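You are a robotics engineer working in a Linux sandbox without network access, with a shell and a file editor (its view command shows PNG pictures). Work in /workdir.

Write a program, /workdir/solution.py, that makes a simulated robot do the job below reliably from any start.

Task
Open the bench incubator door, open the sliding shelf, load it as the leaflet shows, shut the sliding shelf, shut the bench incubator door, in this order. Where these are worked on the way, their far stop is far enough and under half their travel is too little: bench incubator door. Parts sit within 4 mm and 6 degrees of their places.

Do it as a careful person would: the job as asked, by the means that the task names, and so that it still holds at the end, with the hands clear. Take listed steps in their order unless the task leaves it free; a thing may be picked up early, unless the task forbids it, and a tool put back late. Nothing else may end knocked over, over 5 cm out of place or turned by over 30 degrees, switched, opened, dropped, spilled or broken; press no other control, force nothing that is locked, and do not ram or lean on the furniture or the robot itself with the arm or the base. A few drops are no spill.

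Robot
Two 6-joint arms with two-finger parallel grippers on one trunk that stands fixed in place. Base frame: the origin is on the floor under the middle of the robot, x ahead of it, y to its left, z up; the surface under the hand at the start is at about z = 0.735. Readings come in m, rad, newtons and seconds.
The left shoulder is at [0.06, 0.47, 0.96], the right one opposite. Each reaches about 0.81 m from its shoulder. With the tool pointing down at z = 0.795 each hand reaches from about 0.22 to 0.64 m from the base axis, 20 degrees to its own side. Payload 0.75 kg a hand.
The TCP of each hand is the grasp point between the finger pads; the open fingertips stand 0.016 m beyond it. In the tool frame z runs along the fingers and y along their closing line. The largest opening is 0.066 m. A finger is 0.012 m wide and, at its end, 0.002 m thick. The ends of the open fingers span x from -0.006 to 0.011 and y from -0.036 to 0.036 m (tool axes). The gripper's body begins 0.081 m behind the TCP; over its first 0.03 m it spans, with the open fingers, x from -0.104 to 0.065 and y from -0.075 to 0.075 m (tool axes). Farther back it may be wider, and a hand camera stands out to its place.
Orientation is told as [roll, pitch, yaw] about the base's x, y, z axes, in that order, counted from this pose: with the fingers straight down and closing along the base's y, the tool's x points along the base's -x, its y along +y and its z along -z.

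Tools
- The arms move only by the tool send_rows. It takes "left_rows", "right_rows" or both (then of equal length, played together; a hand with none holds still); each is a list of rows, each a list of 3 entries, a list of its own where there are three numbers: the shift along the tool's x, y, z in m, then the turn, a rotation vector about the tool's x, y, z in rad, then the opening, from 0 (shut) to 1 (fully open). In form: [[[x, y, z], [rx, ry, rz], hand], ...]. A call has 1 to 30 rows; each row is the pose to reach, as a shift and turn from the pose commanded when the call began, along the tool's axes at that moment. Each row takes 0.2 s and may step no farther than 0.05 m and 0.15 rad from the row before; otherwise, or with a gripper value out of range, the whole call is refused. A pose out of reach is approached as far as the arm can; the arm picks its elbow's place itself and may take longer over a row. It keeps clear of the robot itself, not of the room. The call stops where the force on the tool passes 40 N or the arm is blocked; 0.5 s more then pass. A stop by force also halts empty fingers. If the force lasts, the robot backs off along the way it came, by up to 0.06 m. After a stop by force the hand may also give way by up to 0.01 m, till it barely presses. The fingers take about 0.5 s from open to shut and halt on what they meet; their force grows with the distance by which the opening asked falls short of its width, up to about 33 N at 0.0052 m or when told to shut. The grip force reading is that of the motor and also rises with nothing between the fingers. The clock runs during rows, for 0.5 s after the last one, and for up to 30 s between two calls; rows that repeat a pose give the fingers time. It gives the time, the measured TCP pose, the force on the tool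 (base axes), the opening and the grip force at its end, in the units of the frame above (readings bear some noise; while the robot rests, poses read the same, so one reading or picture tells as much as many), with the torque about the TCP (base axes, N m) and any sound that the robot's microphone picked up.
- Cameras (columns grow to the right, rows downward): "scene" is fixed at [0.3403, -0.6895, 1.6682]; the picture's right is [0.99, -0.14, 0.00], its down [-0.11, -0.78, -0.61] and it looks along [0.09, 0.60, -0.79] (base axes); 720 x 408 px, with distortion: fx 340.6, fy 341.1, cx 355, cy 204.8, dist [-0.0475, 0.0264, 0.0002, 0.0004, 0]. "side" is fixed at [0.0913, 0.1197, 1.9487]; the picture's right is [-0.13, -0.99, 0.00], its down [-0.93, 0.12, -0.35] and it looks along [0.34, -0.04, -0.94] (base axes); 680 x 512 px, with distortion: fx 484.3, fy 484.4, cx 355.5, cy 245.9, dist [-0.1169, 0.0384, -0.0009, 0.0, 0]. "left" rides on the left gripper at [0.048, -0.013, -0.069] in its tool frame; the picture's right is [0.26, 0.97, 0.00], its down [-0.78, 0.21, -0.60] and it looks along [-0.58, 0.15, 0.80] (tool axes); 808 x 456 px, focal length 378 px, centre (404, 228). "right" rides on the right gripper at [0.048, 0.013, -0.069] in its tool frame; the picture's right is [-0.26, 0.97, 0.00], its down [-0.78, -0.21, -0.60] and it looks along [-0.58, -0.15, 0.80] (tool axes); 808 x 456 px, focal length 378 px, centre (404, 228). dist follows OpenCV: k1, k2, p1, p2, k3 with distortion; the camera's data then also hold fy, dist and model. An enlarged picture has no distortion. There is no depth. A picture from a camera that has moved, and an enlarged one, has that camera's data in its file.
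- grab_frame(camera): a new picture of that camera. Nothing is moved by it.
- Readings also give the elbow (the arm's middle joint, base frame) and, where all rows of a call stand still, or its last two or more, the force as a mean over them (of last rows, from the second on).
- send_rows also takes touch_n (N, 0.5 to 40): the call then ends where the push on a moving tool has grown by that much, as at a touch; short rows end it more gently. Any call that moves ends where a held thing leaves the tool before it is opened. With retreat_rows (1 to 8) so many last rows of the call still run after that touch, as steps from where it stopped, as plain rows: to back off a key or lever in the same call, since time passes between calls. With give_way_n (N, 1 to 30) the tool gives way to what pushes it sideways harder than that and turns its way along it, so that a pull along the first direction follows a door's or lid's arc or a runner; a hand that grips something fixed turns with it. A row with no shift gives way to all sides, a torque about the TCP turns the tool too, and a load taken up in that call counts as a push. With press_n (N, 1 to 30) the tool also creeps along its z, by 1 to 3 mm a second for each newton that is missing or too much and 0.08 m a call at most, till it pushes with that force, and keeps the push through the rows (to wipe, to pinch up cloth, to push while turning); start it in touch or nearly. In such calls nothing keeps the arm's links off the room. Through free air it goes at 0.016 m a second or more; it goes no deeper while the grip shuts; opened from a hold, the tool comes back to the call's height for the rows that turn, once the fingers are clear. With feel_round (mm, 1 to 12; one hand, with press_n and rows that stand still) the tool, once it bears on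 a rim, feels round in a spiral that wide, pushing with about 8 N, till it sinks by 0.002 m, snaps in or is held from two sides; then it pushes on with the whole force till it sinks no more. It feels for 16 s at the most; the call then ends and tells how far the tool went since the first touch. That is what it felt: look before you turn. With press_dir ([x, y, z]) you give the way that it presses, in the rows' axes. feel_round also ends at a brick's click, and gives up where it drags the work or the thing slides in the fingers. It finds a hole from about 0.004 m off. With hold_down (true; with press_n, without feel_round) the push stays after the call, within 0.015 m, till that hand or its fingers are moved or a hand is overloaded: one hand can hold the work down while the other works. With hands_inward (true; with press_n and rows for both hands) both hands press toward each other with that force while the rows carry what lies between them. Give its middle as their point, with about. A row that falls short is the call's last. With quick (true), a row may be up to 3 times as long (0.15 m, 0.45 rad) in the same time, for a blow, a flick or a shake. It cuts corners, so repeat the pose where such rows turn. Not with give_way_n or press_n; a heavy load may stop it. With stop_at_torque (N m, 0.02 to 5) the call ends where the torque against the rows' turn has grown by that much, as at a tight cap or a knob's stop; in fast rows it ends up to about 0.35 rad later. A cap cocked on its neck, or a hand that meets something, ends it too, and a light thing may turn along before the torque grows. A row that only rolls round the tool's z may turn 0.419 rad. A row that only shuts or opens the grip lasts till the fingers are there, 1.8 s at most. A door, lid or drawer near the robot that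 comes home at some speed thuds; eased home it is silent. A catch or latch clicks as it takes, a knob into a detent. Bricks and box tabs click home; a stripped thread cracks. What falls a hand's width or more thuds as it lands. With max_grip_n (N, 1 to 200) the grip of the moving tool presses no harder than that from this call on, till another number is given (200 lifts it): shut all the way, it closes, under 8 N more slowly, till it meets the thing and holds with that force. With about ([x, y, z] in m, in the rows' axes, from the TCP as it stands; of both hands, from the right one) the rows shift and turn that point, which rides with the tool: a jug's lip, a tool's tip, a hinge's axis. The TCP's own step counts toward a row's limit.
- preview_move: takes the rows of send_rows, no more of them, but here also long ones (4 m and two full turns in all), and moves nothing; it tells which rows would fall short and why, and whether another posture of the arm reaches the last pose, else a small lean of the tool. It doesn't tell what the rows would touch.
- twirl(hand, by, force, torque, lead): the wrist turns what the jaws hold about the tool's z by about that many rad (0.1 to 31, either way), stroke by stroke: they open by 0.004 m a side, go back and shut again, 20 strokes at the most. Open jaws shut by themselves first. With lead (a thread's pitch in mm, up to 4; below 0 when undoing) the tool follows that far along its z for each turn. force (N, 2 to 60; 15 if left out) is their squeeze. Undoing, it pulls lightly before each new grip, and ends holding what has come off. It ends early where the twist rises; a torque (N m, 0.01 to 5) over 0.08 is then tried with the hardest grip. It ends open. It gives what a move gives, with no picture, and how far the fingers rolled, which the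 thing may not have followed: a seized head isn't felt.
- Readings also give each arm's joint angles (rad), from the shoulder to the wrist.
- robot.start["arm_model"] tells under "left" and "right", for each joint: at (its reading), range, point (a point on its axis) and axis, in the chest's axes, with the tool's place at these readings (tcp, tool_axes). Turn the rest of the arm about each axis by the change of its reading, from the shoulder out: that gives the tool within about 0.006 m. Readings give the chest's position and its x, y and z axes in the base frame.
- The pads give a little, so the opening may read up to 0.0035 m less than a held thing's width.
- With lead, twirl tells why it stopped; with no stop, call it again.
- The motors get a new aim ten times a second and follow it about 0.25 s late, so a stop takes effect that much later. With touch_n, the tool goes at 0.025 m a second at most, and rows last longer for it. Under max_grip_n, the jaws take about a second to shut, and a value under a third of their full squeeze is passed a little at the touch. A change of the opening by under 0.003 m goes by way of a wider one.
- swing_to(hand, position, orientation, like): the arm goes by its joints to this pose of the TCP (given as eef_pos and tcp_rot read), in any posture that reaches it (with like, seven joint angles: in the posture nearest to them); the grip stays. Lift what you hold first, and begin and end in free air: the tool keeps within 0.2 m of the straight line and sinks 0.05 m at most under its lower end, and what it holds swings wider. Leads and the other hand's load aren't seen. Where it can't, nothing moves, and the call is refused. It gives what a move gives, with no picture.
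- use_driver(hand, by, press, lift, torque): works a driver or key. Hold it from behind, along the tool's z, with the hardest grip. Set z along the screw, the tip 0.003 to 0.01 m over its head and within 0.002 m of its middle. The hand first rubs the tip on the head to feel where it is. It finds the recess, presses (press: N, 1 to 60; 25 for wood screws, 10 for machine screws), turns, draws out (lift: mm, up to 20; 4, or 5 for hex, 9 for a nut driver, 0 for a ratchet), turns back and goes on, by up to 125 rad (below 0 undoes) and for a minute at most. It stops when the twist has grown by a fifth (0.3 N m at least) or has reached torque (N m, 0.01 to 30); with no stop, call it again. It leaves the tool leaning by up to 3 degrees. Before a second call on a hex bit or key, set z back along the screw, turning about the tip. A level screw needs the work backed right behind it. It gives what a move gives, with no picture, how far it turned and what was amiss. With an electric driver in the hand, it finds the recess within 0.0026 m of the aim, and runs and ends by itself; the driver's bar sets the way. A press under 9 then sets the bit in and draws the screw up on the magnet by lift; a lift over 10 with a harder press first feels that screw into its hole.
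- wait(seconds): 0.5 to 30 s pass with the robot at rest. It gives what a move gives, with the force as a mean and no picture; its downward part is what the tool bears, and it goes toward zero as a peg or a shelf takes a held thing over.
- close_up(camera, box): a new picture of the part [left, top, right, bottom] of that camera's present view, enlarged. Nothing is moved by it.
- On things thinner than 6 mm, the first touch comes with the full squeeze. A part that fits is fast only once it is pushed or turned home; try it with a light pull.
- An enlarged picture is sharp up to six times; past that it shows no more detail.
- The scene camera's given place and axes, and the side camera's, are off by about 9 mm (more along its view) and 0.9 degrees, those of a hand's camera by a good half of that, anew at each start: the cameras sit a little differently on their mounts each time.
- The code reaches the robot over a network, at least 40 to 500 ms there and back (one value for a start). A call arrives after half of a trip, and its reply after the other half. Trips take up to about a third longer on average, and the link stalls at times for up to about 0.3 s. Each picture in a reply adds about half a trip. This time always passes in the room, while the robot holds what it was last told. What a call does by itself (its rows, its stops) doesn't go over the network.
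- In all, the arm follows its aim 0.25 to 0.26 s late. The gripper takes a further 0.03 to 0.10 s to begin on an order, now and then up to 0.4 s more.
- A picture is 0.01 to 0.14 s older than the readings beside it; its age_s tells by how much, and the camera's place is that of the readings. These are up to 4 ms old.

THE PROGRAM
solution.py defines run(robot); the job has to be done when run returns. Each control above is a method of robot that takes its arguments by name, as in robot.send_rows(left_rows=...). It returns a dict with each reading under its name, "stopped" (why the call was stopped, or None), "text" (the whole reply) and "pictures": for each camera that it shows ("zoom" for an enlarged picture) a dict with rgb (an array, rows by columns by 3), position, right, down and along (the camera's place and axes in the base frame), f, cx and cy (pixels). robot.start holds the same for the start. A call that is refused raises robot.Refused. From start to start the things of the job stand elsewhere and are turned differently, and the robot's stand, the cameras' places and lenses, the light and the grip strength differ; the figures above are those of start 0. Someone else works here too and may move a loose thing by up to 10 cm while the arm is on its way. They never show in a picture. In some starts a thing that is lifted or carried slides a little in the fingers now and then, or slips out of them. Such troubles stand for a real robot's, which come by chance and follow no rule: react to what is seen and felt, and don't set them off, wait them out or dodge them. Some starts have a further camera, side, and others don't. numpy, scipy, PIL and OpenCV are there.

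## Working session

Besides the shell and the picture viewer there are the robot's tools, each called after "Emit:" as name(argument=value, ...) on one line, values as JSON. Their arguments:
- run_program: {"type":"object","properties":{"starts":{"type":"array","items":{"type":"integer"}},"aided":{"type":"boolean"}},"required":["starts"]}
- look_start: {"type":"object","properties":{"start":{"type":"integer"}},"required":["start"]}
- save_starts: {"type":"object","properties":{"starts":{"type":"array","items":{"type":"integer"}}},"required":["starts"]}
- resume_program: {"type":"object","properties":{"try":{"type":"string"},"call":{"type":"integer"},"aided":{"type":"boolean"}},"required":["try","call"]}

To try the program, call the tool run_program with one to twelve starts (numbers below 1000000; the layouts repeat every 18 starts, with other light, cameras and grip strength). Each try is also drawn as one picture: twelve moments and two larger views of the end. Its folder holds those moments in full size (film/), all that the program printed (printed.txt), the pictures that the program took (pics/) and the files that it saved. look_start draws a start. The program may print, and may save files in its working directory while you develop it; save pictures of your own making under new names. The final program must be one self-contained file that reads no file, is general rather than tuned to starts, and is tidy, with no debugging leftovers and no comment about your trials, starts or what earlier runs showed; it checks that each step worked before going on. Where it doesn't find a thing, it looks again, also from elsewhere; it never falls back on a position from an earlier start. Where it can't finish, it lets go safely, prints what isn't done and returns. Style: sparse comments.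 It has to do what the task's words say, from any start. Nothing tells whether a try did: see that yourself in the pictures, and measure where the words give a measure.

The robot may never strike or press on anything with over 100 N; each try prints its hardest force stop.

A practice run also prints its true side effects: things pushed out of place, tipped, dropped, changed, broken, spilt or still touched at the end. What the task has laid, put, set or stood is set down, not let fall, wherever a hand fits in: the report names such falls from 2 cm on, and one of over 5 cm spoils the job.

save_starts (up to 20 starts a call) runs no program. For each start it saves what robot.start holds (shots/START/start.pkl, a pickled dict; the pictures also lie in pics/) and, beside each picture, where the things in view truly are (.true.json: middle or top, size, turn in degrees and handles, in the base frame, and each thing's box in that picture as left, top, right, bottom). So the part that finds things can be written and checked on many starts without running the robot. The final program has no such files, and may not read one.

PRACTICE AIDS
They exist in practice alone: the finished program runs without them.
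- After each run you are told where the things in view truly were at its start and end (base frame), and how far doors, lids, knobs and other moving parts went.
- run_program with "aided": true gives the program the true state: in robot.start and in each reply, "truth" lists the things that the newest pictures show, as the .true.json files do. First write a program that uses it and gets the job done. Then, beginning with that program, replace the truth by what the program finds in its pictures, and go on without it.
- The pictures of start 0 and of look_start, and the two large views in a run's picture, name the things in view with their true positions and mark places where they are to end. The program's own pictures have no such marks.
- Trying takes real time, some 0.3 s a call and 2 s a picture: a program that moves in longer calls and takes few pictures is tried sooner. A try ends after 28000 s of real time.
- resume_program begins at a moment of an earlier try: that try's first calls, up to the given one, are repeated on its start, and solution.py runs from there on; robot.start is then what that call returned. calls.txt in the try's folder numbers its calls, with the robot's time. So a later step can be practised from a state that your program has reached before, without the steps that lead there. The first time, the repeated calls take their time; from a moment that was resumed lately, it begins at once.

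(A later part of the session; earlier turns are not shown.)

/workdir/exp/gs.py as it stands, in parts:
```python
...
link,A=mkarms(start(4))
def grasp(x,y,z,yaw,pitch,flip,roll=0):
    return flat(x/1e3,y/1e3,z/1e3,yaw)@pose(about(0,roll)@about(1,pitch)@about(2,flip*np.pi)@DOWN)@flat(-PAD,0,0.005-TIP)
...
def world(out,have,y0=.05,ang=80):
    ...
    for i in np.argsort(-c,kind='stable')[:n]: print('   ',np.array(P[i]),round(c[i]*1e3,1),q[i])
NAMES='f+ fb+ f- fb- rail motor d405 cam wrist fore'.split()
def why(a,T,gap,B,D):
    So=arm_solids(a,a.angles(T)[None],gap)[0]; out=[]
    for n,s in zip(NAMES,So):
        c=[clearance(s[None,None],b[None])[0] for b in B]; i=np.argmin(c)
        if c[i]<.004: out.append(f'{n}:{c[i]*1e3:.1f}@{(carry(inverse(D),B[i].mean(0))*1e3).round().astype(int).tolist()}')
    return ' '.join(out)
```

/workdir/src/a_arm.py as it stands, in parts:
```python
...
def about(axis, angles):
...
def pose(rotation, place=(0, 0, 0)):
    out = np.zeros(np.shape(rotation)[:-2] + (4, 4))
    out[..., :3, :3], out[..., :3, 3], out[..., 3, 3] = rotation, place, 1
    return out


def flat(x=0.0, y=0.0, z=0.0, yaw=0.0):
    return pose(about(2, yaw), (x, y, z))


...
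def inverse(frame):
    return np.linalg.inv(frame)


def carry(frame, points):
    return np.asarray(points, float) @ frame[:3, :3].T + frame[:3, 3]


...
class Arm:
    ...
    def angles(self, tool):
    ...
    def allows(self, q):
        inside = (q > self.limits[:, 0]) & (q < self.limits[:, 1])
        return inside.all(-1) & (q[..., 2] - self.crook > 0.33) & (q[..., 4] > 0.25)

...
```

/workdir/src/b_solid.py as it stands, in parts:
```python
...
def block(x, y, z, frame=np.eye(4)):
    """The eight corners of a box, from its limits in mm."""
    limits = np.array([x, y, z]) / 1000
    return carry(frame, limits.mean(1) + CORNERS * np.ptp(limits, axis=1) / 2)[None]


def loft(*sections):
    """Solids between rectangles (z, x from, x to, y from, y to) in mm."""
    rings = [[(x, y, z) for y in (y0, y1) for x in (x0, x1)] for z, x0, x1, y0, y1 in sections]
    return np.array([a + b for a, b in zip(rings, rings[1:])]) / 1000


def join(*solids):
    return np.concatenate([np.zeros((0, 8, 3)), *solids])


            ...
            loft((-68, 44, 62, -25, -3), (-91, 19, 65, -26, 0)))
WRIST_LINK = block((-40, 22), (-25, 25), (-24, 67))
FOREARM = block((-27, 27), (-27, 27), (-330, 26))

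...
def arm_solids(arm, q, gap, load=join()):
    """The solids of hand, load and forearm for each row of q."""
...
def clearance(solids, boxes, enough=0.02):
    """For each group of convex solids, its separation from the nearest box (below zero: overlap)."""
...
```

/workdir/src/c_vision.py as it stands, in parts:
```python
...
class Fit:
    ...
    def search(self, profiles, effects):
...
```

View /workdir/v/a.png

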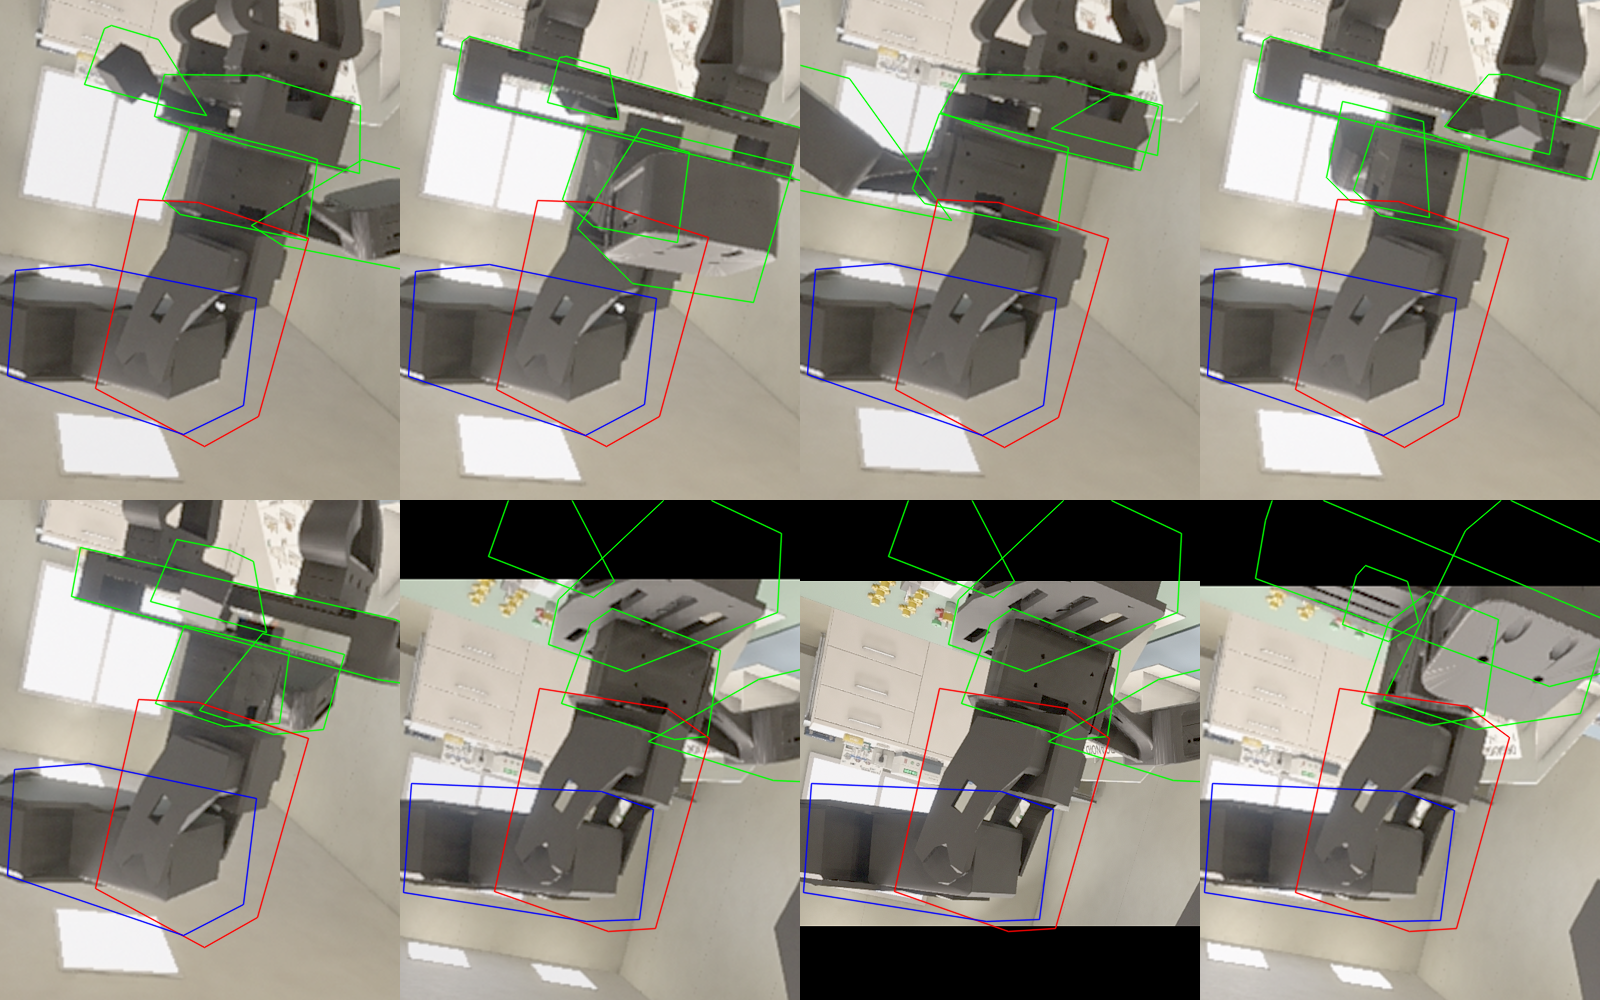

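```bash
cd /workdir && python3 - <<'E'
s=open('src/b_solid.py').read()
s=s.replace('''WRIST_LINK = block((-40, 22), (-25, 25), (-24, 67))
FOREARM = block((-27, 27), (-27, 27), (-330, 26))''','''WRIST_LINK = join(block((-15, 14), (-27, 27), (-12, 62)), block((-36, 12), (-17, 17), (10, 67)))
FOREARM = loft((15, -18, 18, -24, 24), (-70, -22, 22, -27, 27), (-330, -40, 40, -40, 40))''')
open('src/b_solid.py','w').write(s)
E
sed -i 's/cam wrist fore/cam brk wmot fore fore2/' exp/gs.py; cat > /tmp/t.py <<'E'
exec(open('/workdir/exp/gs.py').read())
def clear(a,Ts,gap,B,fl):
    Ts=np.array(Ts); q=a.angles(Ts); ok=a.allows(q)&(q[:,4]>.45); c=np.full(len(Ts),-.05)
    if fl: q=q*[1,1,1,1,-1,1]+[0,0,0,np.pi,0,np.pi]
    if ok.any(): c[ok]=clearance(arm_solids(a,q[ok],gap),B,.012)
    return c,q
for out in (.198,):
 for fl in (0,1):
  for have in ([],):
    D,B=world(out,have,0); N=D@NESTS['pan'].frame
    for tilt in (0,3,6,9,12,16):
        P=list(itertools.product((0,30,45,50,55,59),(15,17,19),(.6,.7,.8,.9,1.0,1.1,1.2),(0,1)))
        F=N@flat(-.026)@pose(about(1,-np.radians(tilt)))@flat(.025,yaw=np.pi/2)
        T=[F@grasp(x,0,z,0,p,f) for x,z,p,f in P]
        c,q=clear(A[0],T,.054,B,fl); c=np.minimum(c,clear(A[0],flat(z=.011)@np.array(T),.05,B,fl)[0])
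        for f in (0,1):
            i=np.where(np.array(P)[:,3]==f,c,-1).argmax(); print(fl,tilt,P[i],round(c[i]*1e3,1),'' if fl else why(A[0],T[i],.054,B,D))
E
OMP_NUM_THREADS=1 python3 /tmp/t.py
```

```text
0 0 (30, 15, 0.9, 0) -20.1 f+:-6.8@[14, 15, 30] motor:-0.3@[202, 0, 134] d405:-7.9@[49, 127, 3] cam:-9.9@[202, 0, 134] brk:0.8@[202, 0, 134] wmot:-20.1@[202, 0, 134] fore:-7.3@[202, 0, 134]
0 0 (0, 15, 1.2, 1) -12.9 f-:-8.7@[19, 10, 30] fb-:-8.7@[14, 15, 30] d405:-4.9@[202, 0, 134] cam:-12.9@[49, 51, 3] brk:-6.3@[202, 155, 32] wmot:1.6@[202, 155, 32] fore:-6.0@[202, 155, 32]
0 3 (30, 19, 0.9, 0) -14.7 f+:-9.2@[14, 15, 30] d405:-7.8@[49, 127, 3] cam:-3.9@[202, 0, 134] wmot:-14.7@[202, 0, 134] fore:0.5@[202, 0, 134]
0 3 (0, 19, 1.2, 1) -12.2 f-:-11.2@[19, 10, 30] fb-:-11.9@[14, 15, 30] d405:1.1@[202, 0, 134] cam:-12.2@[49, 51, 3] brk:-3.4@[202, 0, 134] wmot:1.0@[202, 155, 32] fore:-3.8@[202, 0, 134]
0 6 (59, 15, 0.8, 0) -8.8 f+:-1.6@[14, 15, 30] rail:4.0@[202, 0, 134] d405:-3.7@[202, 155, 32] cam:2.0@[202, 0, 134] wmot:-7.9@[202, 0, 134]
0 6 (55, 15, 0.9, 1) -11.3 f-:-2.0@[14, 15, 30] rail:-0.3@[202, 0, 134] wmot:-10.3@[202, 0, 134]
0 9 (55, 15, 0.9, 0) -5.7 f+:-3.8@[14, 15, 30] d405:-5.3@[202, 155, 32] wmot:-5.7@[202, 0, 134]
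0 9 (45, 19, 1.1, 1) -7.7 f-:-6.2@[14, 15, 30] cam:2.7@[1, 0, -2] wmot:-7.7@[202, 155, 32]
0 12 (50, 19, 1.0, 0) -7.3 f+:-7.3@[14, 15, 30] d405:-7.1@[202, 155, 32] wmot:-0.2@[202, 0, 134]
0 12 (50, 15, 1.1, 1) -5.2 f-:-4.7@[14, 15, 30] cam:-1.3@[1, 0, -2] wmot:-3.7@[202, 155, 32]
0 16 (55, 17, 1.0, 0) -8.4 f+:-6.0@[14, 15, 30] rail:2.8@[202, 0, 134] d405:-8.4@[202, 155, 32]
0 16 (50, 19, 1.2, 1) -6.7 f-:-6.1@[14, 15, 30] cam:-6.7@[1, 0, -2] wmot:-0.1@[202, 155, 32]
1 0 (0, 15, 0.7, 0) -9.9 
1 0 (59, 15, 1.0, 1) -4.9 
1 3 (59, 17, 0.8, 0) -4.5 
1 3 (55, 15, 1.0, 1) 0.3 
1 6 (55, 19, 0.9, 0) -4.9 
1 6 (55, 19, 1.1, 1) -0.4 
1 9 (55, 15, 0.9, 0) -5.3 
1 9 (55, 17, 1.1, 1) -2.9 
1 12 (50, 19, 1.0, 0) -7.3 
1 12 (50, 15, 1.1, 1) -5.2 
1 16 (55, 17, 1.0, 0) -8.4 
1 16 (50, 19, 1.2, 1) -6.7 
```

```bash
cd /workdir
cat > /tmp/t.py <<'E'
exec(open('/workdir/exp/gs.py').read())
for out in (.198,):
  for have in (['logger'],):
    D,B=world(out,have,0); N=D@NESTS['pan'].frame
    for dy in (6,10):
     for yaw in (4,5.5,7,8.5):
      R=[]
      for tilt in (0,3,6):
        P=list(itertools.product((50,54,57),(15,18),(.5,.6,.7,.8,.9,1.0,1.1),(0,1)))
        F=N@flat(0,-.065+dy/1e3,0,np.radians(yaw))@pose(about(0,.07))@flat(-.025)@pose(about(1,-np.radians(tilt)))@flat(.025,.065,yaw=np.pi/2)
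        T=[F@grasp(x,0,z,0,p,f) for x,z,p,f in P]
        c,q=clear(A[0],T,.054,B); c=np.minimum(c,clear(A[0],flat(z=.011)@np.array(T),.05,B)[0])
        for f in (0,1):
            i=np.where(np.array(P)[:,3]==f,c,-1).argmax(); R.append((f,round(c[i]*1e3,1),tilt,P[i],why(A[0],T[i],.054,B,D),why(A[0],flat(z=.011)@T[i],.05,B,D)))
      for f in (0,1): print(dy,yaw,*max(r for r in R if r[0]==f)[1:])
E
OMP_NUM_THREADS=1 python3 /tmp/t.py
```

```text
6 4 -3.3 3 (57, 15, 1.1, 0) f+:-3.3@[14, 15, 30] d405:3.1@[41, 135, 3] wmot:-2.3@[202, 155, 32] f+:-1.6@[14, 15, 30] wmot:-2.4@[202, 0, 134]
6 4 -5.4 3 (54, 15, 1.1, 1) f-:-4.7@[14, 15, 30] wmot:-1.7@[202, 155, 32] f-:-2.9@[14, 15, 30] rail:-5.4@[202, 0, 134] wmot:-3.4@[202, 0, 134]
6 5.5 -5.2 0 (57, 15, 1.1, 0) f+:-5.2@[14, 15, 30] d405:2.2@[1, 0, -2] wmot:-0.0@[202, 155, 32] f+:-3.4@[14, 15, 30] wmot:0.1@[202, 155, 32]
6 5.5 -5.2 0 (57, 15, 1.1, 1) f-:-5.2@[14, 15, 30] wmot:0.0@[202, 155, 32] f-:-3.4@[14, 15, 30] rail:-0.5@[202, 0, 134] wmot:-1.1@[202, 0, 134]
6 7 -8.7 0 (57, 15, 1.1, 0) f+:-8.7@[14, 15, 30] d405:1.1@[1, 0, -2] f+:-6.9@[14, 15, 30]
6 7 -8.6 0 (57, 15, 1.1, 1) f-:-8.6@[14, 15, 30] f-:-6.8@[14, 15, 30] rail:-0.5@[202, 0, 134]
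6 8.5 -10.4 0 (57, 15, 1.1, 0) f+:-10.4@[14, 15, 30] d405:-0.1@[1, 0, -2] f+:-10.3@[14, 15, 30]
6 8.5 -10.4 0 (57, 18, 1.1, 1) f-:-10.4@[14, 15, 30] f-:-10.4@[14, 15, 30] rail:-3.5@[202, 0, 134]
10 4 -2.5 6 (57, 15, 1.1, 0) f+:-2.5@[14, 15, 30] wmot:1.5@[202, 155, 32] f+:-0.8@[14, 15, 30] rail:2.0@[202, 0, 134] wmot:1.6@[202, 155, 32]
10 4 -5.1 3 (50, 15, 1.1, 1) f-:-4.4@[14, 15, 30] wmot:-2.0@[202, 155, 32] f-:-2.7@[14, 15, 30] rail:-5.1@[202, 0, 134] wmot:-3.6@[202, 0, 134]
10 5.5 -3.2 0 (57, 15, 1.1, 0) f+:-3.2@[14, 15, 30] wmot:-0.4@[202, 155, 32] f+:-1.4@[14, 15, 30] wmot:-0.4@[202, 155, 32]
10 5.5 -3.1 0 (57, 15, 1.1, 1) f-:-3.1@[14, 15, 30] wmot:-0.4@[202, 155, 32] f-:-1.3@[14, 15, 30] rail:-0.5@[202, 0, 134] wmot:-1.1@[202, 0, 134]
10 7 -6.5 0 (57, 15, 1.1, 0) f+:-6.5@[14, 15, 30] f+:-4.7@[14, 15, 30]
10 7 -6.5 0 (57, 15, 1.1, 1) f-:-6.5@[14, 15, 30] f-:-4.7@[14, 15, 30] rail:-0.5@[202, 0, 134]
10 8.5 -9.9 0 (57, 15, 1.1, 0) f+:-9.9@[14, 15, 30] d405:3.3@[1, 0, -2] f+:-8.1@[14, 15, 30]
10 8.5 -9.8 0 (57, 15, 1.1, 1) f-:-9.8@[14, 15, 30] f-:-8.0@[14, 15, 30] rail:-0.5@[202, 0, 134]
```

```bash
cd /workdir && cat > /tmp/t.py <<'E'
exec(open('/workdir/exp/gs.py').read())
def clear(a,Ts,gap,B,fl):
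    Ts=np.array(Ts); q=a.angles(Ts); ok=a.allows(q)&(q[:,4]>.45); c=np.full(len(Ts),-.05)
    if fl: q=q*[1,1,1,1,-1,1]+[0,0,0,np.pi,0,np.pi]
    if ok.any(): c[ok]=clearance(arm_solids(a,q[ok],gap),B,.012)
    return c,q
D,B=world(.2,['logger'],0); N=D@NESTS['pan'].frame
for fl,dys,yaws in ((1,(0,10),(0,1.5,3,4.5)),(0,(14,18,22,26,32,45),(3,5,7,9))):
    for dy in dys:
      R=[]
      for yaw in yaws:
       for tilt in (0,3,6):
        P=list(itertools.product((50,54,57),(15,18),(.7,.8,.9,1.0,1.1),(0,1)))
        F=N@flat(0,-.065+dy/1e3,0,np.radians(yaw))@pose(about(0,7.5/(116-dy)))@flat(-.025)@pose(about(1,-np.radians(tilt)))@flat(.025,.065,yaw=np.pi/2)
        T=[F@grasp(x,0,z,0,p,f) for x,z,p,f in P]
        c,q=clear(A[0],T,.054,B,fl); c=np.minimum(c,clear(A[0],flat(z=.011 if dy<15 else .004)@np.array(T),.05,B,fl)[0])
        for f in (0,1):
            i=np.where(np.array(P)[:,3]==f,c,-1).argmax(); R.append((f,round(c[i]*1e3,1),yaw,tilt,P[i],T[i]))
      for f in (0,1):
        r=max((r for r in R if r[0]==f),key=lambda r:r[1]); print(fl,dy,*r[1:-1],'' if fl else why(A[0],r[-1],.054,B,D))
E
OMP_NUM_THREADS=1 python3 /tmp/t.py
```

```text
1 0 -1.1 1.5 3 (57, 18, 1.1, 0) 
1 0 0.4 1.5 0 (57, 15, 1.1, 1) 
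1 10 1.0 3 3 (57, 15, 1.1, 0) 
1 10 -0.2 1.5 0 (50, 15, 1.1, 1) 
0 14 -1.0 5 0 (57, 18, 1.1, 0) f+:-0.1@[14, 15, 30] wmot:-1.0@[204, 155, 32]
0 14 -1.4 5 0 (57, 15, 1.1, 1) f-:0.0@[19, 10, 30] wmot:-0.9@[204, 155, 32]
0 18 0.9 5 3 (57, 15, 1.1, 0) f+:0.9@[19, 10, 30] wmot:2.9@[204, 155, 32]
0 18 0.1 5 3 (57, 15, 1.1, 1) f-:0.9@[19, 10, 30] wmot:3.1@[204, 155, 32]
0 22 2.9 5 3 (57, 15, 1.1, 0) f+:3.0@[19, 10, 30] wmot:2.9@[204, 155, 32]
0 22 -0.1 7 0 (57, 15, 1.1, 1) f-:-0.1@[14, 15, 30]
0 26 4.3 5 6 (57, 15, 1.1, 0) 
0 26 2.0 7 0 (57, 15, 1.1, 1) f-:2.0@[19, 10, 30]
0 32 4.3 5 6 (50, 15, 1.1, 0) 
0 32 2.9 7 0 (54, 15, 1.1, 1) 
0 45 -2.6 5 0 (50, 15, 0.9, 0) rail:1.2@[204, 155, 32] cam:3.4@[204, 0, 134] wmot:-0.6@[204, 0, 134]
0 45 -1.6 7 0 (50, 15, 1.1, 1) rail:-1.6@[204, 155, 32]
```

```bash
cd /workdir
cat > /tmp/t.py <<'E'
exec(open('/workdir/exp/gs.py').read())
for have in (['logger'],[]):
  D,B=world(.2,have,0); N=D@NESTS['pan'].frame
  for dx in (-3,0):
    for yaw in (8,10,12,14):
        R=[]
        P=list(itertools.product((30,40,45,50,54),(13,16,19),(.7,.8,.9,1.0,1.1),(0,1)))
        F=N@flat(dx/1e3,.065+.007,.0075,np.radians(yaw))@flat(0,-.065,yaw=np.pi/2)
        T=[F@grasp(x,0,z,0,p,f) for x,z,p,f in P]
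        c,q=clear(A[0],T,.055,B); c=np.minimum(c,clear(A[0],flat(z=.004)@np.array(T),.05,B)[0])
        for f in (0,1):
            i=np.where(np.array(P)[:,3]==f,c,-1).argmax(); R+=[round(c[i]*1e3,1),P[i]]
        print(have,dx,yaw,*R)
def best(name,a,F,P,gap,B,lift,n=2):
    T=np.array([F@grasp(*p) for p in P]); c,q=clear(a,T,gap+.005,B); c=np.minimum(c,clear(a,flat(z=lift)@T,gap,B)[0])
    for i in np.argsort(-c,kind='stable')[:n]: print(name,a.name,np.array(P[i]),round(c[i]*1e3,1),'n>3:',(c>.003).sum(),why(a,T[i],gap+.005,B,D))
pit=np.arange(-1.0,1.01,.125)
D,B=world(.2,['pan'],0); best('logger',A[0],D@NESTS['logger'].frame,list(itertools.product((0,-5),(0,),(13,15),(0,),pit,(0,1))),.05,B,.011,3)
best('logger',A[0],D@NESTS['logger'].frame,list(itertools.product((0,),(0,10),(13,15),(1.571,),pit,(0,1))),.03,B,.011)
D,B=world(.2,['pan','logger'],0); best('carrier',A[0],D@NESTS['carrier'].frame,list(itertools.product((0,),(0,),(19,),(1.571,),pit,(0,1))),.006,B,.011)
H=['pan','logger','carrier']
for k in range(4):
    D,B=world(.2,H,0); best(f'dish{k}',A[0],D@NESTS['carrier'].frame@flat(*np.array(WELLS[k])/1e3,.004),list(itertools.product((0,),(0,),(11.5,),np.arange(12)*np.pi/12,(0,-.15,.15,-.3,.3,-.45,.45),(0,1))),.039,B,.008); H.append(f'd{k}')
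for col in ('orange','blue'):
  for k in (0,2):
    D,B=world(.2,H+[col+str(k)],0); F=D@NESTS[col].frame@flat(z=.026*k)
    for a in A:
        best(col+str(k),a,F,list(itertools.product((-8,0,8),(0,),(17,21),(0,),pit,(0,1))),.05,B,.064-.026*k,1)
        best(col+str(k)+'cap',a,F,list(itertools.product((-51,),(0,),(15,),(0,),pit[:9],(0,1),(-.6,-.45,-.3,-.15,0,.15))),.021,B,.064-.026*k,1)
  H.append(col+'3')
E
OMP_NUM_THREADS=1 python3 /tmp/t.py
```

```text
['logger'] -3 8 -1.9 (50, 13, 1.0, 0) -2.3 (54, 13, 1.1, 1)
['logger'] -3 10 -0.3 (54, 13, 1.0, 0) 1.7 (54, 19, 1.1, 1)
['logger'] -3 12 -0.2 (54, 19, 1.0, 0) 1.0 (54, 19, 1.1, 1)
['logger'] -3 14 -1.1 (54, 19, 1.0, 0) 0.2 (54, 19, 1.1, 1)
['logger'] 0 8 -4.9 (50, 13, 1.0, 0) -5.2 (30, 16, 1.1, 1)
['logger'] 0 10 -3.3 (54, 13, 1.0, 0) -0.9 (54, 13, 1.1, 1)
['logger'] 0 12 -2.3 (54, 13, 1.0, 0) 3.3 (54, 16, 1.1, 1)
['logger'] 0 14 -1.3 (54, 16, 1.0, 0) 2.6 (54, 19, 1.1, 1)
[] -3 8 -1.9 (50, 13, 1.0, 0) -2.3 (54, 13, 1.1, 1)
[] -3 10 -0.3 (54, 13, 1.0, 0) 1.7 (54, 19, 1.1, 1)
[] -3 12 -0.2 (54, 19, 1.0, 0) 1.0 (54, 19, 1.1, 1)
[] -3 14 -1.1 (54, 19, 1.0, 0) 0.2 (54, 19, 1.1, 1)
[] 0 8 -4.9 (50, 13, 1.0, 0) -5.2 (30, 16, 1.1, 1)
[] 0 10 -3.3 (54, 13, 1.0, 0) -0.9 (54, 13, 1.1, 1)
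[] 0 12 -2.3 (54, 13, 1.0, 0) 3.3 (54, 13, 1.1, 1)
[] 0 14 -1.3 (54, 16, 1.0, 0) 2.6 (54, 19, 1.1, 1)
logger left [ 0.    0.   15.    0.   -0.62  1.  ] 4.0 n>3: 4 
logger left [ 0.    0.   15.    0.   -0.75  1.  ] 3.9 n>3: 4 f+:3.9@[62, 61, 4] f-:3.9@[62, 117, 4]
logger left [ 0.    0.   15.    0.   -0.75  0.  ] 3.7 n>3: 4 f+:3.7@[62, 117, 4] f-:3.7@[62, 61, 4]
logger left [ 0.    0.   13.    1.57  0.    0.  ] -16.9 n>3: 0 rail:-5.9@[204, 0, 134] motor:-10.6@[204, 0, 134] d405:-14.2@[204, 0, 134] cam:0.6@[204, 0, 134]
logger left [ 0.   10.   13.    1.57  0.    1.  ] -16.9 n>3: 0 f+:1.5@[92, 112, 4] f-:1.5@[57, 112, 4] rail:-5.9@[204, 0, 134] motor:-10.6@[204, 0, 134] d405:-14.2@[204, 0, 134]
carrier left [ 0.    0.   19.    1.57 -0.38  1.  ] 12.0 n>3: 24 
carrier left [ 0.    0.   19.    1.57 -0.25  0.  ] 12.0 n>3: 24 
dish0 left [ 0.    0.   11.5   0.52 -0.15  1.  ] 5.8 n>3: 19 
dish0 left [ 0.    0.   11.5   0.26 -0.15  1.  ] 5.8 n>3: 19 
dish1 left [ 0.    0.   11.5   0.79 -0.15  1.  ] 2.6 n>3: 0 f+:3.9@[41, 43, 3] f-:4.0@[-18, 89, 17] rail:3.5@[204, 0, 134]
dish1 left [ 0.    0.   11.5   2.36  0.45  1.  ] 1.9 n>3: 0 f+:1.9@[24, 111, 10] f-:2.6@[-18, 89, 17]
dish2 left [ 0.    0.   11.5   0.26  0.    0.  ] 6.5 n>3: 97 
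dish2 left [ 0.    0.   11.5   0.26  0.    1.  ] 6.5 n>3: 97 
dish3 left [ 0.    0.   11.5   2.09  0.    1.  ] 6.5 n>3: 59 
dish3 left [ 0.    0.   11.5   1.83  0.15  0.  ] 5.8 n>3: 59 
orange0 left [ 8.    0.   21.    0.   -0.25  1.  ] 3.4 n>3: 2 f+:3.4@[-54, -40, 30] f-:3.4@[-54, 15, 30]
orange0cap left [-51.     0.    15.     0.    -0.38   0.     0.  ] 4.8 n>3: 25 
orange0 right [ 0.  0. 21.  0.  0.  1.] 8.1 n>3: 6 
orange0cap right [-51.     0.    15.     0.    -0.38   0.     0.  ] 4.8 n>3: 25 
orange2 left [-8.    0.   21.    0.   -0.88  0.  ] 12.0 n>3: 86 
orange2cap left [-51.   0.  15.   0.  -1.   1.   0.] 7.8 n>3: 76 
orange2 right [-8.  0. 17.  0.  0.  0.] 12.0 n>3: 103 
orange2cap right [-51.   0.  15.   0.  -1.   0.   0.] 7.8 n>3: 69 
blue0 left [-8.  0. 17.  0. -1.  0.] -50.0 n>3: 0 f+:-1.4@[-59, -76, 30] f-:-12.9@[-93, -147, 47] fb-:-15.7@[-93, -147, 47] rail:-40.6@[-93, -147, 47] brk:2.0@[-93, -147, 47] wmot:-15.0@[-93, -147, 47] fore:-1.3@[-93, -147, 47]
blue0cap left [-51.     0.    15.     0.    -0.62   1.    -0.6 ] 0.8 n>3: 0 f-:0.8@[1, 0, -2] rail:1.5@[-93, -147, 47] cam:2.2@[-68, -13, 67]
blue0 right [-8.  0. 21.  0.  0.  0.] -10.6 n>3: 0 f+:0.4@[-54, -71, 30] f-:-5.7@[-93, -147, 47] fb-:-5.7@[-93, -147, 47] rail:-10.6@[-93, -147, 47] d405:-0.0@[204, 0, 134]
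blue0cap right [-51.    0.   15.    0.   -0.5   1.   -0.6] 0.9 n>3: 0 f-:0.9@[1, 0, -2]
blue2 left [-8.  0. 17.  0. -1.  0.] -50.0 n>3: 0 f-:-12.9@[-93, -147, 47] fb-:-15.7@[-93, -147, 47] rail:-15.5@[-93, -147, 47]
blue2cap left [-51.     0.    15.     0.    -0.12   0.    -0.3 ] 4.9 n>3: 22 
blue2 right [ 8.    0.   21.    0.    0.25  1.  ] 7.1 n>3: 22 
blue2cap right [-51.     0.    15.     0.     0.     0.    -0.15] 5.5 n>3: 35 
```

```bash
cd /workdir && cat >> exp/gs.py <<'E'
def cem(f,lo,hi,n=500,it=7):
    rg=np.random.default_rng(0); lo,hi=np.array(lo,float),np.array(hi,float); X=rg.uniform(lo,hi,(n*2,len(lo)))
    for i in range(it):
        c=f(X); o=np.argsort(-c)[:20]; E=X[o]; best=(c[o[0]],E[0])
        X=np.r_[E,np.clip(E[rg.integers(0,20,n)]+rg.multivariate_normal(0*lo,np.cov(E.T)*.6+1e-12*np.eye(len(lo)),n),lo,hi)]
    return best
E
cat > /tmp/t.py <<'E'
exec(open('/workdir/exp/gs.py').read())
if sys.argv[1]=='0':
 D,B=world(.2,['logger'],0); N=D@NESTS['pan'].frame
 for dy,ymax in ((8,14),(8,18),(12,18),(25,18),(35,18)):
  for f in (0,1):
    mk=lambda dx,yaw,x,z,p,t:N@flat(dx/1e3,.065+dy/1e3,.0075+t*4e-4,np.radians(yaw))@pose(about(1,-np.radians(t)))@flat(0,-.065,yaw=np.pi/2)@grasp(x,0,z,0,p,f)
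    def ev(X):
        T=np.array([mk(*x) for x in X]); return np.minimum(clear(A[0],T,.055,B)[0],clear(A[0],flat(z=.004)@T,.05,B)[0])
    c,x=cem(ev,(-20,5,20,12,.5,0),(10,ymax,54,19,1.3,3)); print(dy,f,round(c*1e3,1),x,why(A[0],mk(*x),.055,B,D))
else:
 H=['pan','logger','carrier','d0','d1','d2','d3','orange3']
 for out in (.2,.16):
  D,B=world(out,H,0); B=B[np.abs(carry(inverse(D),B.mean(1))-[.001,0,-.002]).max(1)>.001]
  for h in (0,.008,.016):
   for a,cap,f in ((A[0],1,1),(A[1],1,0),(A[1],1,1),(A[1],0,1)):
    mk=lambda x,z,p,r:D@NESTS['blue'].frame@flat(z=h)@grasp(x,0,z,0,p,f,r)
    g=.021 if cap else .05
    def ev(X):
        T=np.array([mk(*x) for x in X]); return np.min([clear(a,T,g+.004,B)[0],clear(a,flat(z=.03)@T,g,B)[0],clear(a,flat(z=.064-h)@T,g,B)[0]],0)
    c,x=cem(ev,*(((-52,15,-1.4,-.9),(-50,15,.3,0)) if cap else ((-12,17,-.4,-.03),(12,21,.4,0))),n=200,it=5); print(out,h,a.name,cap,f,round(c*1e3,1),x,why(a,mk(*x),g+.004,B,D))
E
export OMP_NUM_THREADS=1; python3 /tmp/t.py 0 >/tmp/o1 & python3 /tmp/t.py 1 > /tmp/o2; wait; cat /tmp/o1 /tmp/o2
```

```text
8 0 2.1 [ 0.46 10.23 53.97 17.64  1.02  2.89] f+:2.1@[19, 10, 30] d405:2.1@[1, 0, -2] cam:2.1@[204, 0, 134] wmot:3.7@[204, 155, 32]
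8 1 5.5 [ 6.57 13.99 54.   12.67  1.05  3.  ] 
8 0 2.1 [ 0.93 10.66 53.86 18.64  1.02  3.  ] f+:2.1@[19, 10, 30] d405:2.2@[1, 0, -2] cam:2.1@[204, 0, 134]
8 1 6.9 [ 9.46 16.88 53.86 17.64  1.12  2.93] 
12 0 3.6 [ 0.33 12.14 53.87 19.    1.03  3.  ] f+:3.7@[19, 10, 30] cam:3.6@[204, 0, 134]
12 1 7.7 [ 6.64 18.   53.02 19.    1.13  1.66] 
25 0 6.4 [-6.39  9.3  52.99 12.    0.89  3.  ] 
25 1 7.8 [ 3.01 17.94 39.6  18.87  1.12  1.92] 
35 0 6.3 [-8.18  9.29 42.78 12.    0.88  2.9 ] 
35 1 7.8 [-0.71 18.   29.97 19.    1.12  1.75] 
0.2 0 left 1 1 4.2 [-51.07  15.    -0.44  -0.54] 
0.2 0 right 1 0 8.1 [-52.    15.    -0.94  -0.9 ] 
0.2 0 right 1 1 7.3 [-51.97  15.    -0.71  -0.84] 
0.2 0 right 0 1 -9.0 [11.03 20.96  0.   -0.03] f+:-2.4@[14, -127, 30] fb+:0.1@[-93, -147, 47] f-:-1.0@[14, -71, 30] rail:-9.0@[-93, -147, 47]
0.2 0.008 left 1 1 5.1 [-51.79  15.    -0.32  -0.47] 
0.2 0.008 right 1 0 8.1 [-52.    15.    -0.95  -0.9 ] 
0.2 0.008 right 1 1 7.6 [-52.    15.    -0.72  -0.9 ] 
0.2 0.008 right 0 1 -1.0 [ 6.41 20.99  0.   -0.03] f+:-0.8@[-93, -147, 47] fb+:-0.8@[-93, -147, 47] f-:4.0@[14, -71, 30] rail:-1.0@[-93, -147, 47]
0.2 0.016 left 1 1 6.9 [-52.    15.    -0.68  -0.72] 
0.2 0.016 right 1 0 8.1 [-52.    15.    -0.94  -0.9 ] 
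0.2 0.016 right 1 1 7.6 [-51.97  15.    -0.72  -0.9 ] 
0.2 0.016 right 0 1 1.5 [ 3.89 20.93  0.22 -0.03] f+:1.5@[-93, -147, 47] fb+:1.5@[-93, -147, 47] f-:1.8@[14, -71, 30] rail:1.5@[-93, -147, 47]
0.16 0 left 1 1 6.6 [-52.    15.    -0.77  -0.74] 
0.16 0 right 1 0 8.1 [-52.    15.    -0.94  -0.9 ] 
0.16 0 right 1 1 7.4 [-51.99  15.    -0.76  -0.84] 
0.16 0 right 0 1 -8.8 [ 1.4  20.94  0.01 -0.03] rail:-8.8@[-133, -147, 47] cam:-2.4@[164, 0, 134]
0.16 0.008 left 1 1 7.5 [-51.89  15.    -0.79  -0.9 ] 
0.16 0.008 right 1 0 8.1 [-52.    15.    -0.94  -0.9 ] 
0.16 0.008 right 1 1 7.7 [-52.    15.    -0.78  -0.9 ] 
0.16 0.008 right 0 1 -0.8 [-1.05 21.    0.01 -0.03] rail:-0.8@[-133, -147, 47] cam:0.1@[164, 0, 134]
0.16 0.016 left 1 1 7.2 [-51.97  15.    -0.77  -0.79] 
0.16 0.016 right 1 0 8.1 [-52.    15.    -0.94  -0.9 ] 
0.16 0.016 right 1 1 7.7 [-52.    15.    -0.78  -0.9 ] 
0.16 0.016 right 0 1 4.7 [ 3.18 20.97 -0.08 -0.03] 
```

```bash
cd /workdir
cat > /tmp/t.py <<'E'
exec(open('/workdir/exp/gs.py').read())
for y0 in (0,.05):
 D,B=world(.2,['logger'],y0); N=D@NESTS['pan'].frame; low=B[...,2].max(1)<D[2,3]+.008; B[low,:,2]-=.004
 for dy in (24,30,38):
  for far in (0,6):
    f=0
    mk=lambda yaw,x,z,p,t:N@flat(far/1e3,-.065+dy/1e3,t*4e-4,np.radians(yaw))@pose(about(0,7.5/(116-dy)))@pose(about(1,-np.radians(t)))@flat(0,.065,yaw=np.pi/2)@grasp(x,0,z,0,p,f)
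    def ev(X):
        T=np.array([mk(*x) for x in X]); return np.minimum(clear(A[0],T,.055,B)[0],clear(A[0],flat(z=.004)@T,.05,B)[0])
    c,x=cem(ev,(4,20,12,.6,0),(np.degrees((16+far)/(134-dy)),53,19,1.3,3),n=300); print(y0,dy,far,round(c*1e3,1),x,why(A[0],mk(*x),.055,B,D))
E
OMP_NUM_THREADS=1 python3 /tmp/t.py
```

```text
0 24 0 2.6 [ 4.76 52.95 18.42  1.3   3.  ] f+:2.6@[19, 10, 30] wmot:2.9@[204, 155, 32]
0 24 6 4.3 [ 6.53 52.7  17.25  1.29  2.44] 
0 30 0 4.2 [ 5.45 52.88 13.94  1.07  3.  ] 
0 30 6 5.2 [ 7.19 51.99 13.52  1.03  2.87] 
0 38 0 5.0 [ 6.13 47.12 12.16  0.99  1.86] 
0 38 6 5.6 [ 7.52 44.41 12.    1.01  2.91] 
0.05 24 0 2.7 [ 4.63 52.77 19.    1.27  2.9 ] f+:2.7@[19, 10, 30] wmot:2.8@[204, 155, 32]
0.05 24 6 4.7 [ 6.27 52.72 17.73  1.3   3.  ] 
0.05 30 0 4.3 [ 5.49 52.89 12.    1.06  2.89] 
0.05 30 6 5.4 [ 7.27 52.79 12.65  1.    2.9 ] 
0.05 38 0 4.9 [ 6.18 47.12 12.08  0.99  2.11] 
0.05 38 6 5.4 [ 7.49 44.12 13.6   1.03  3.  ] 
```

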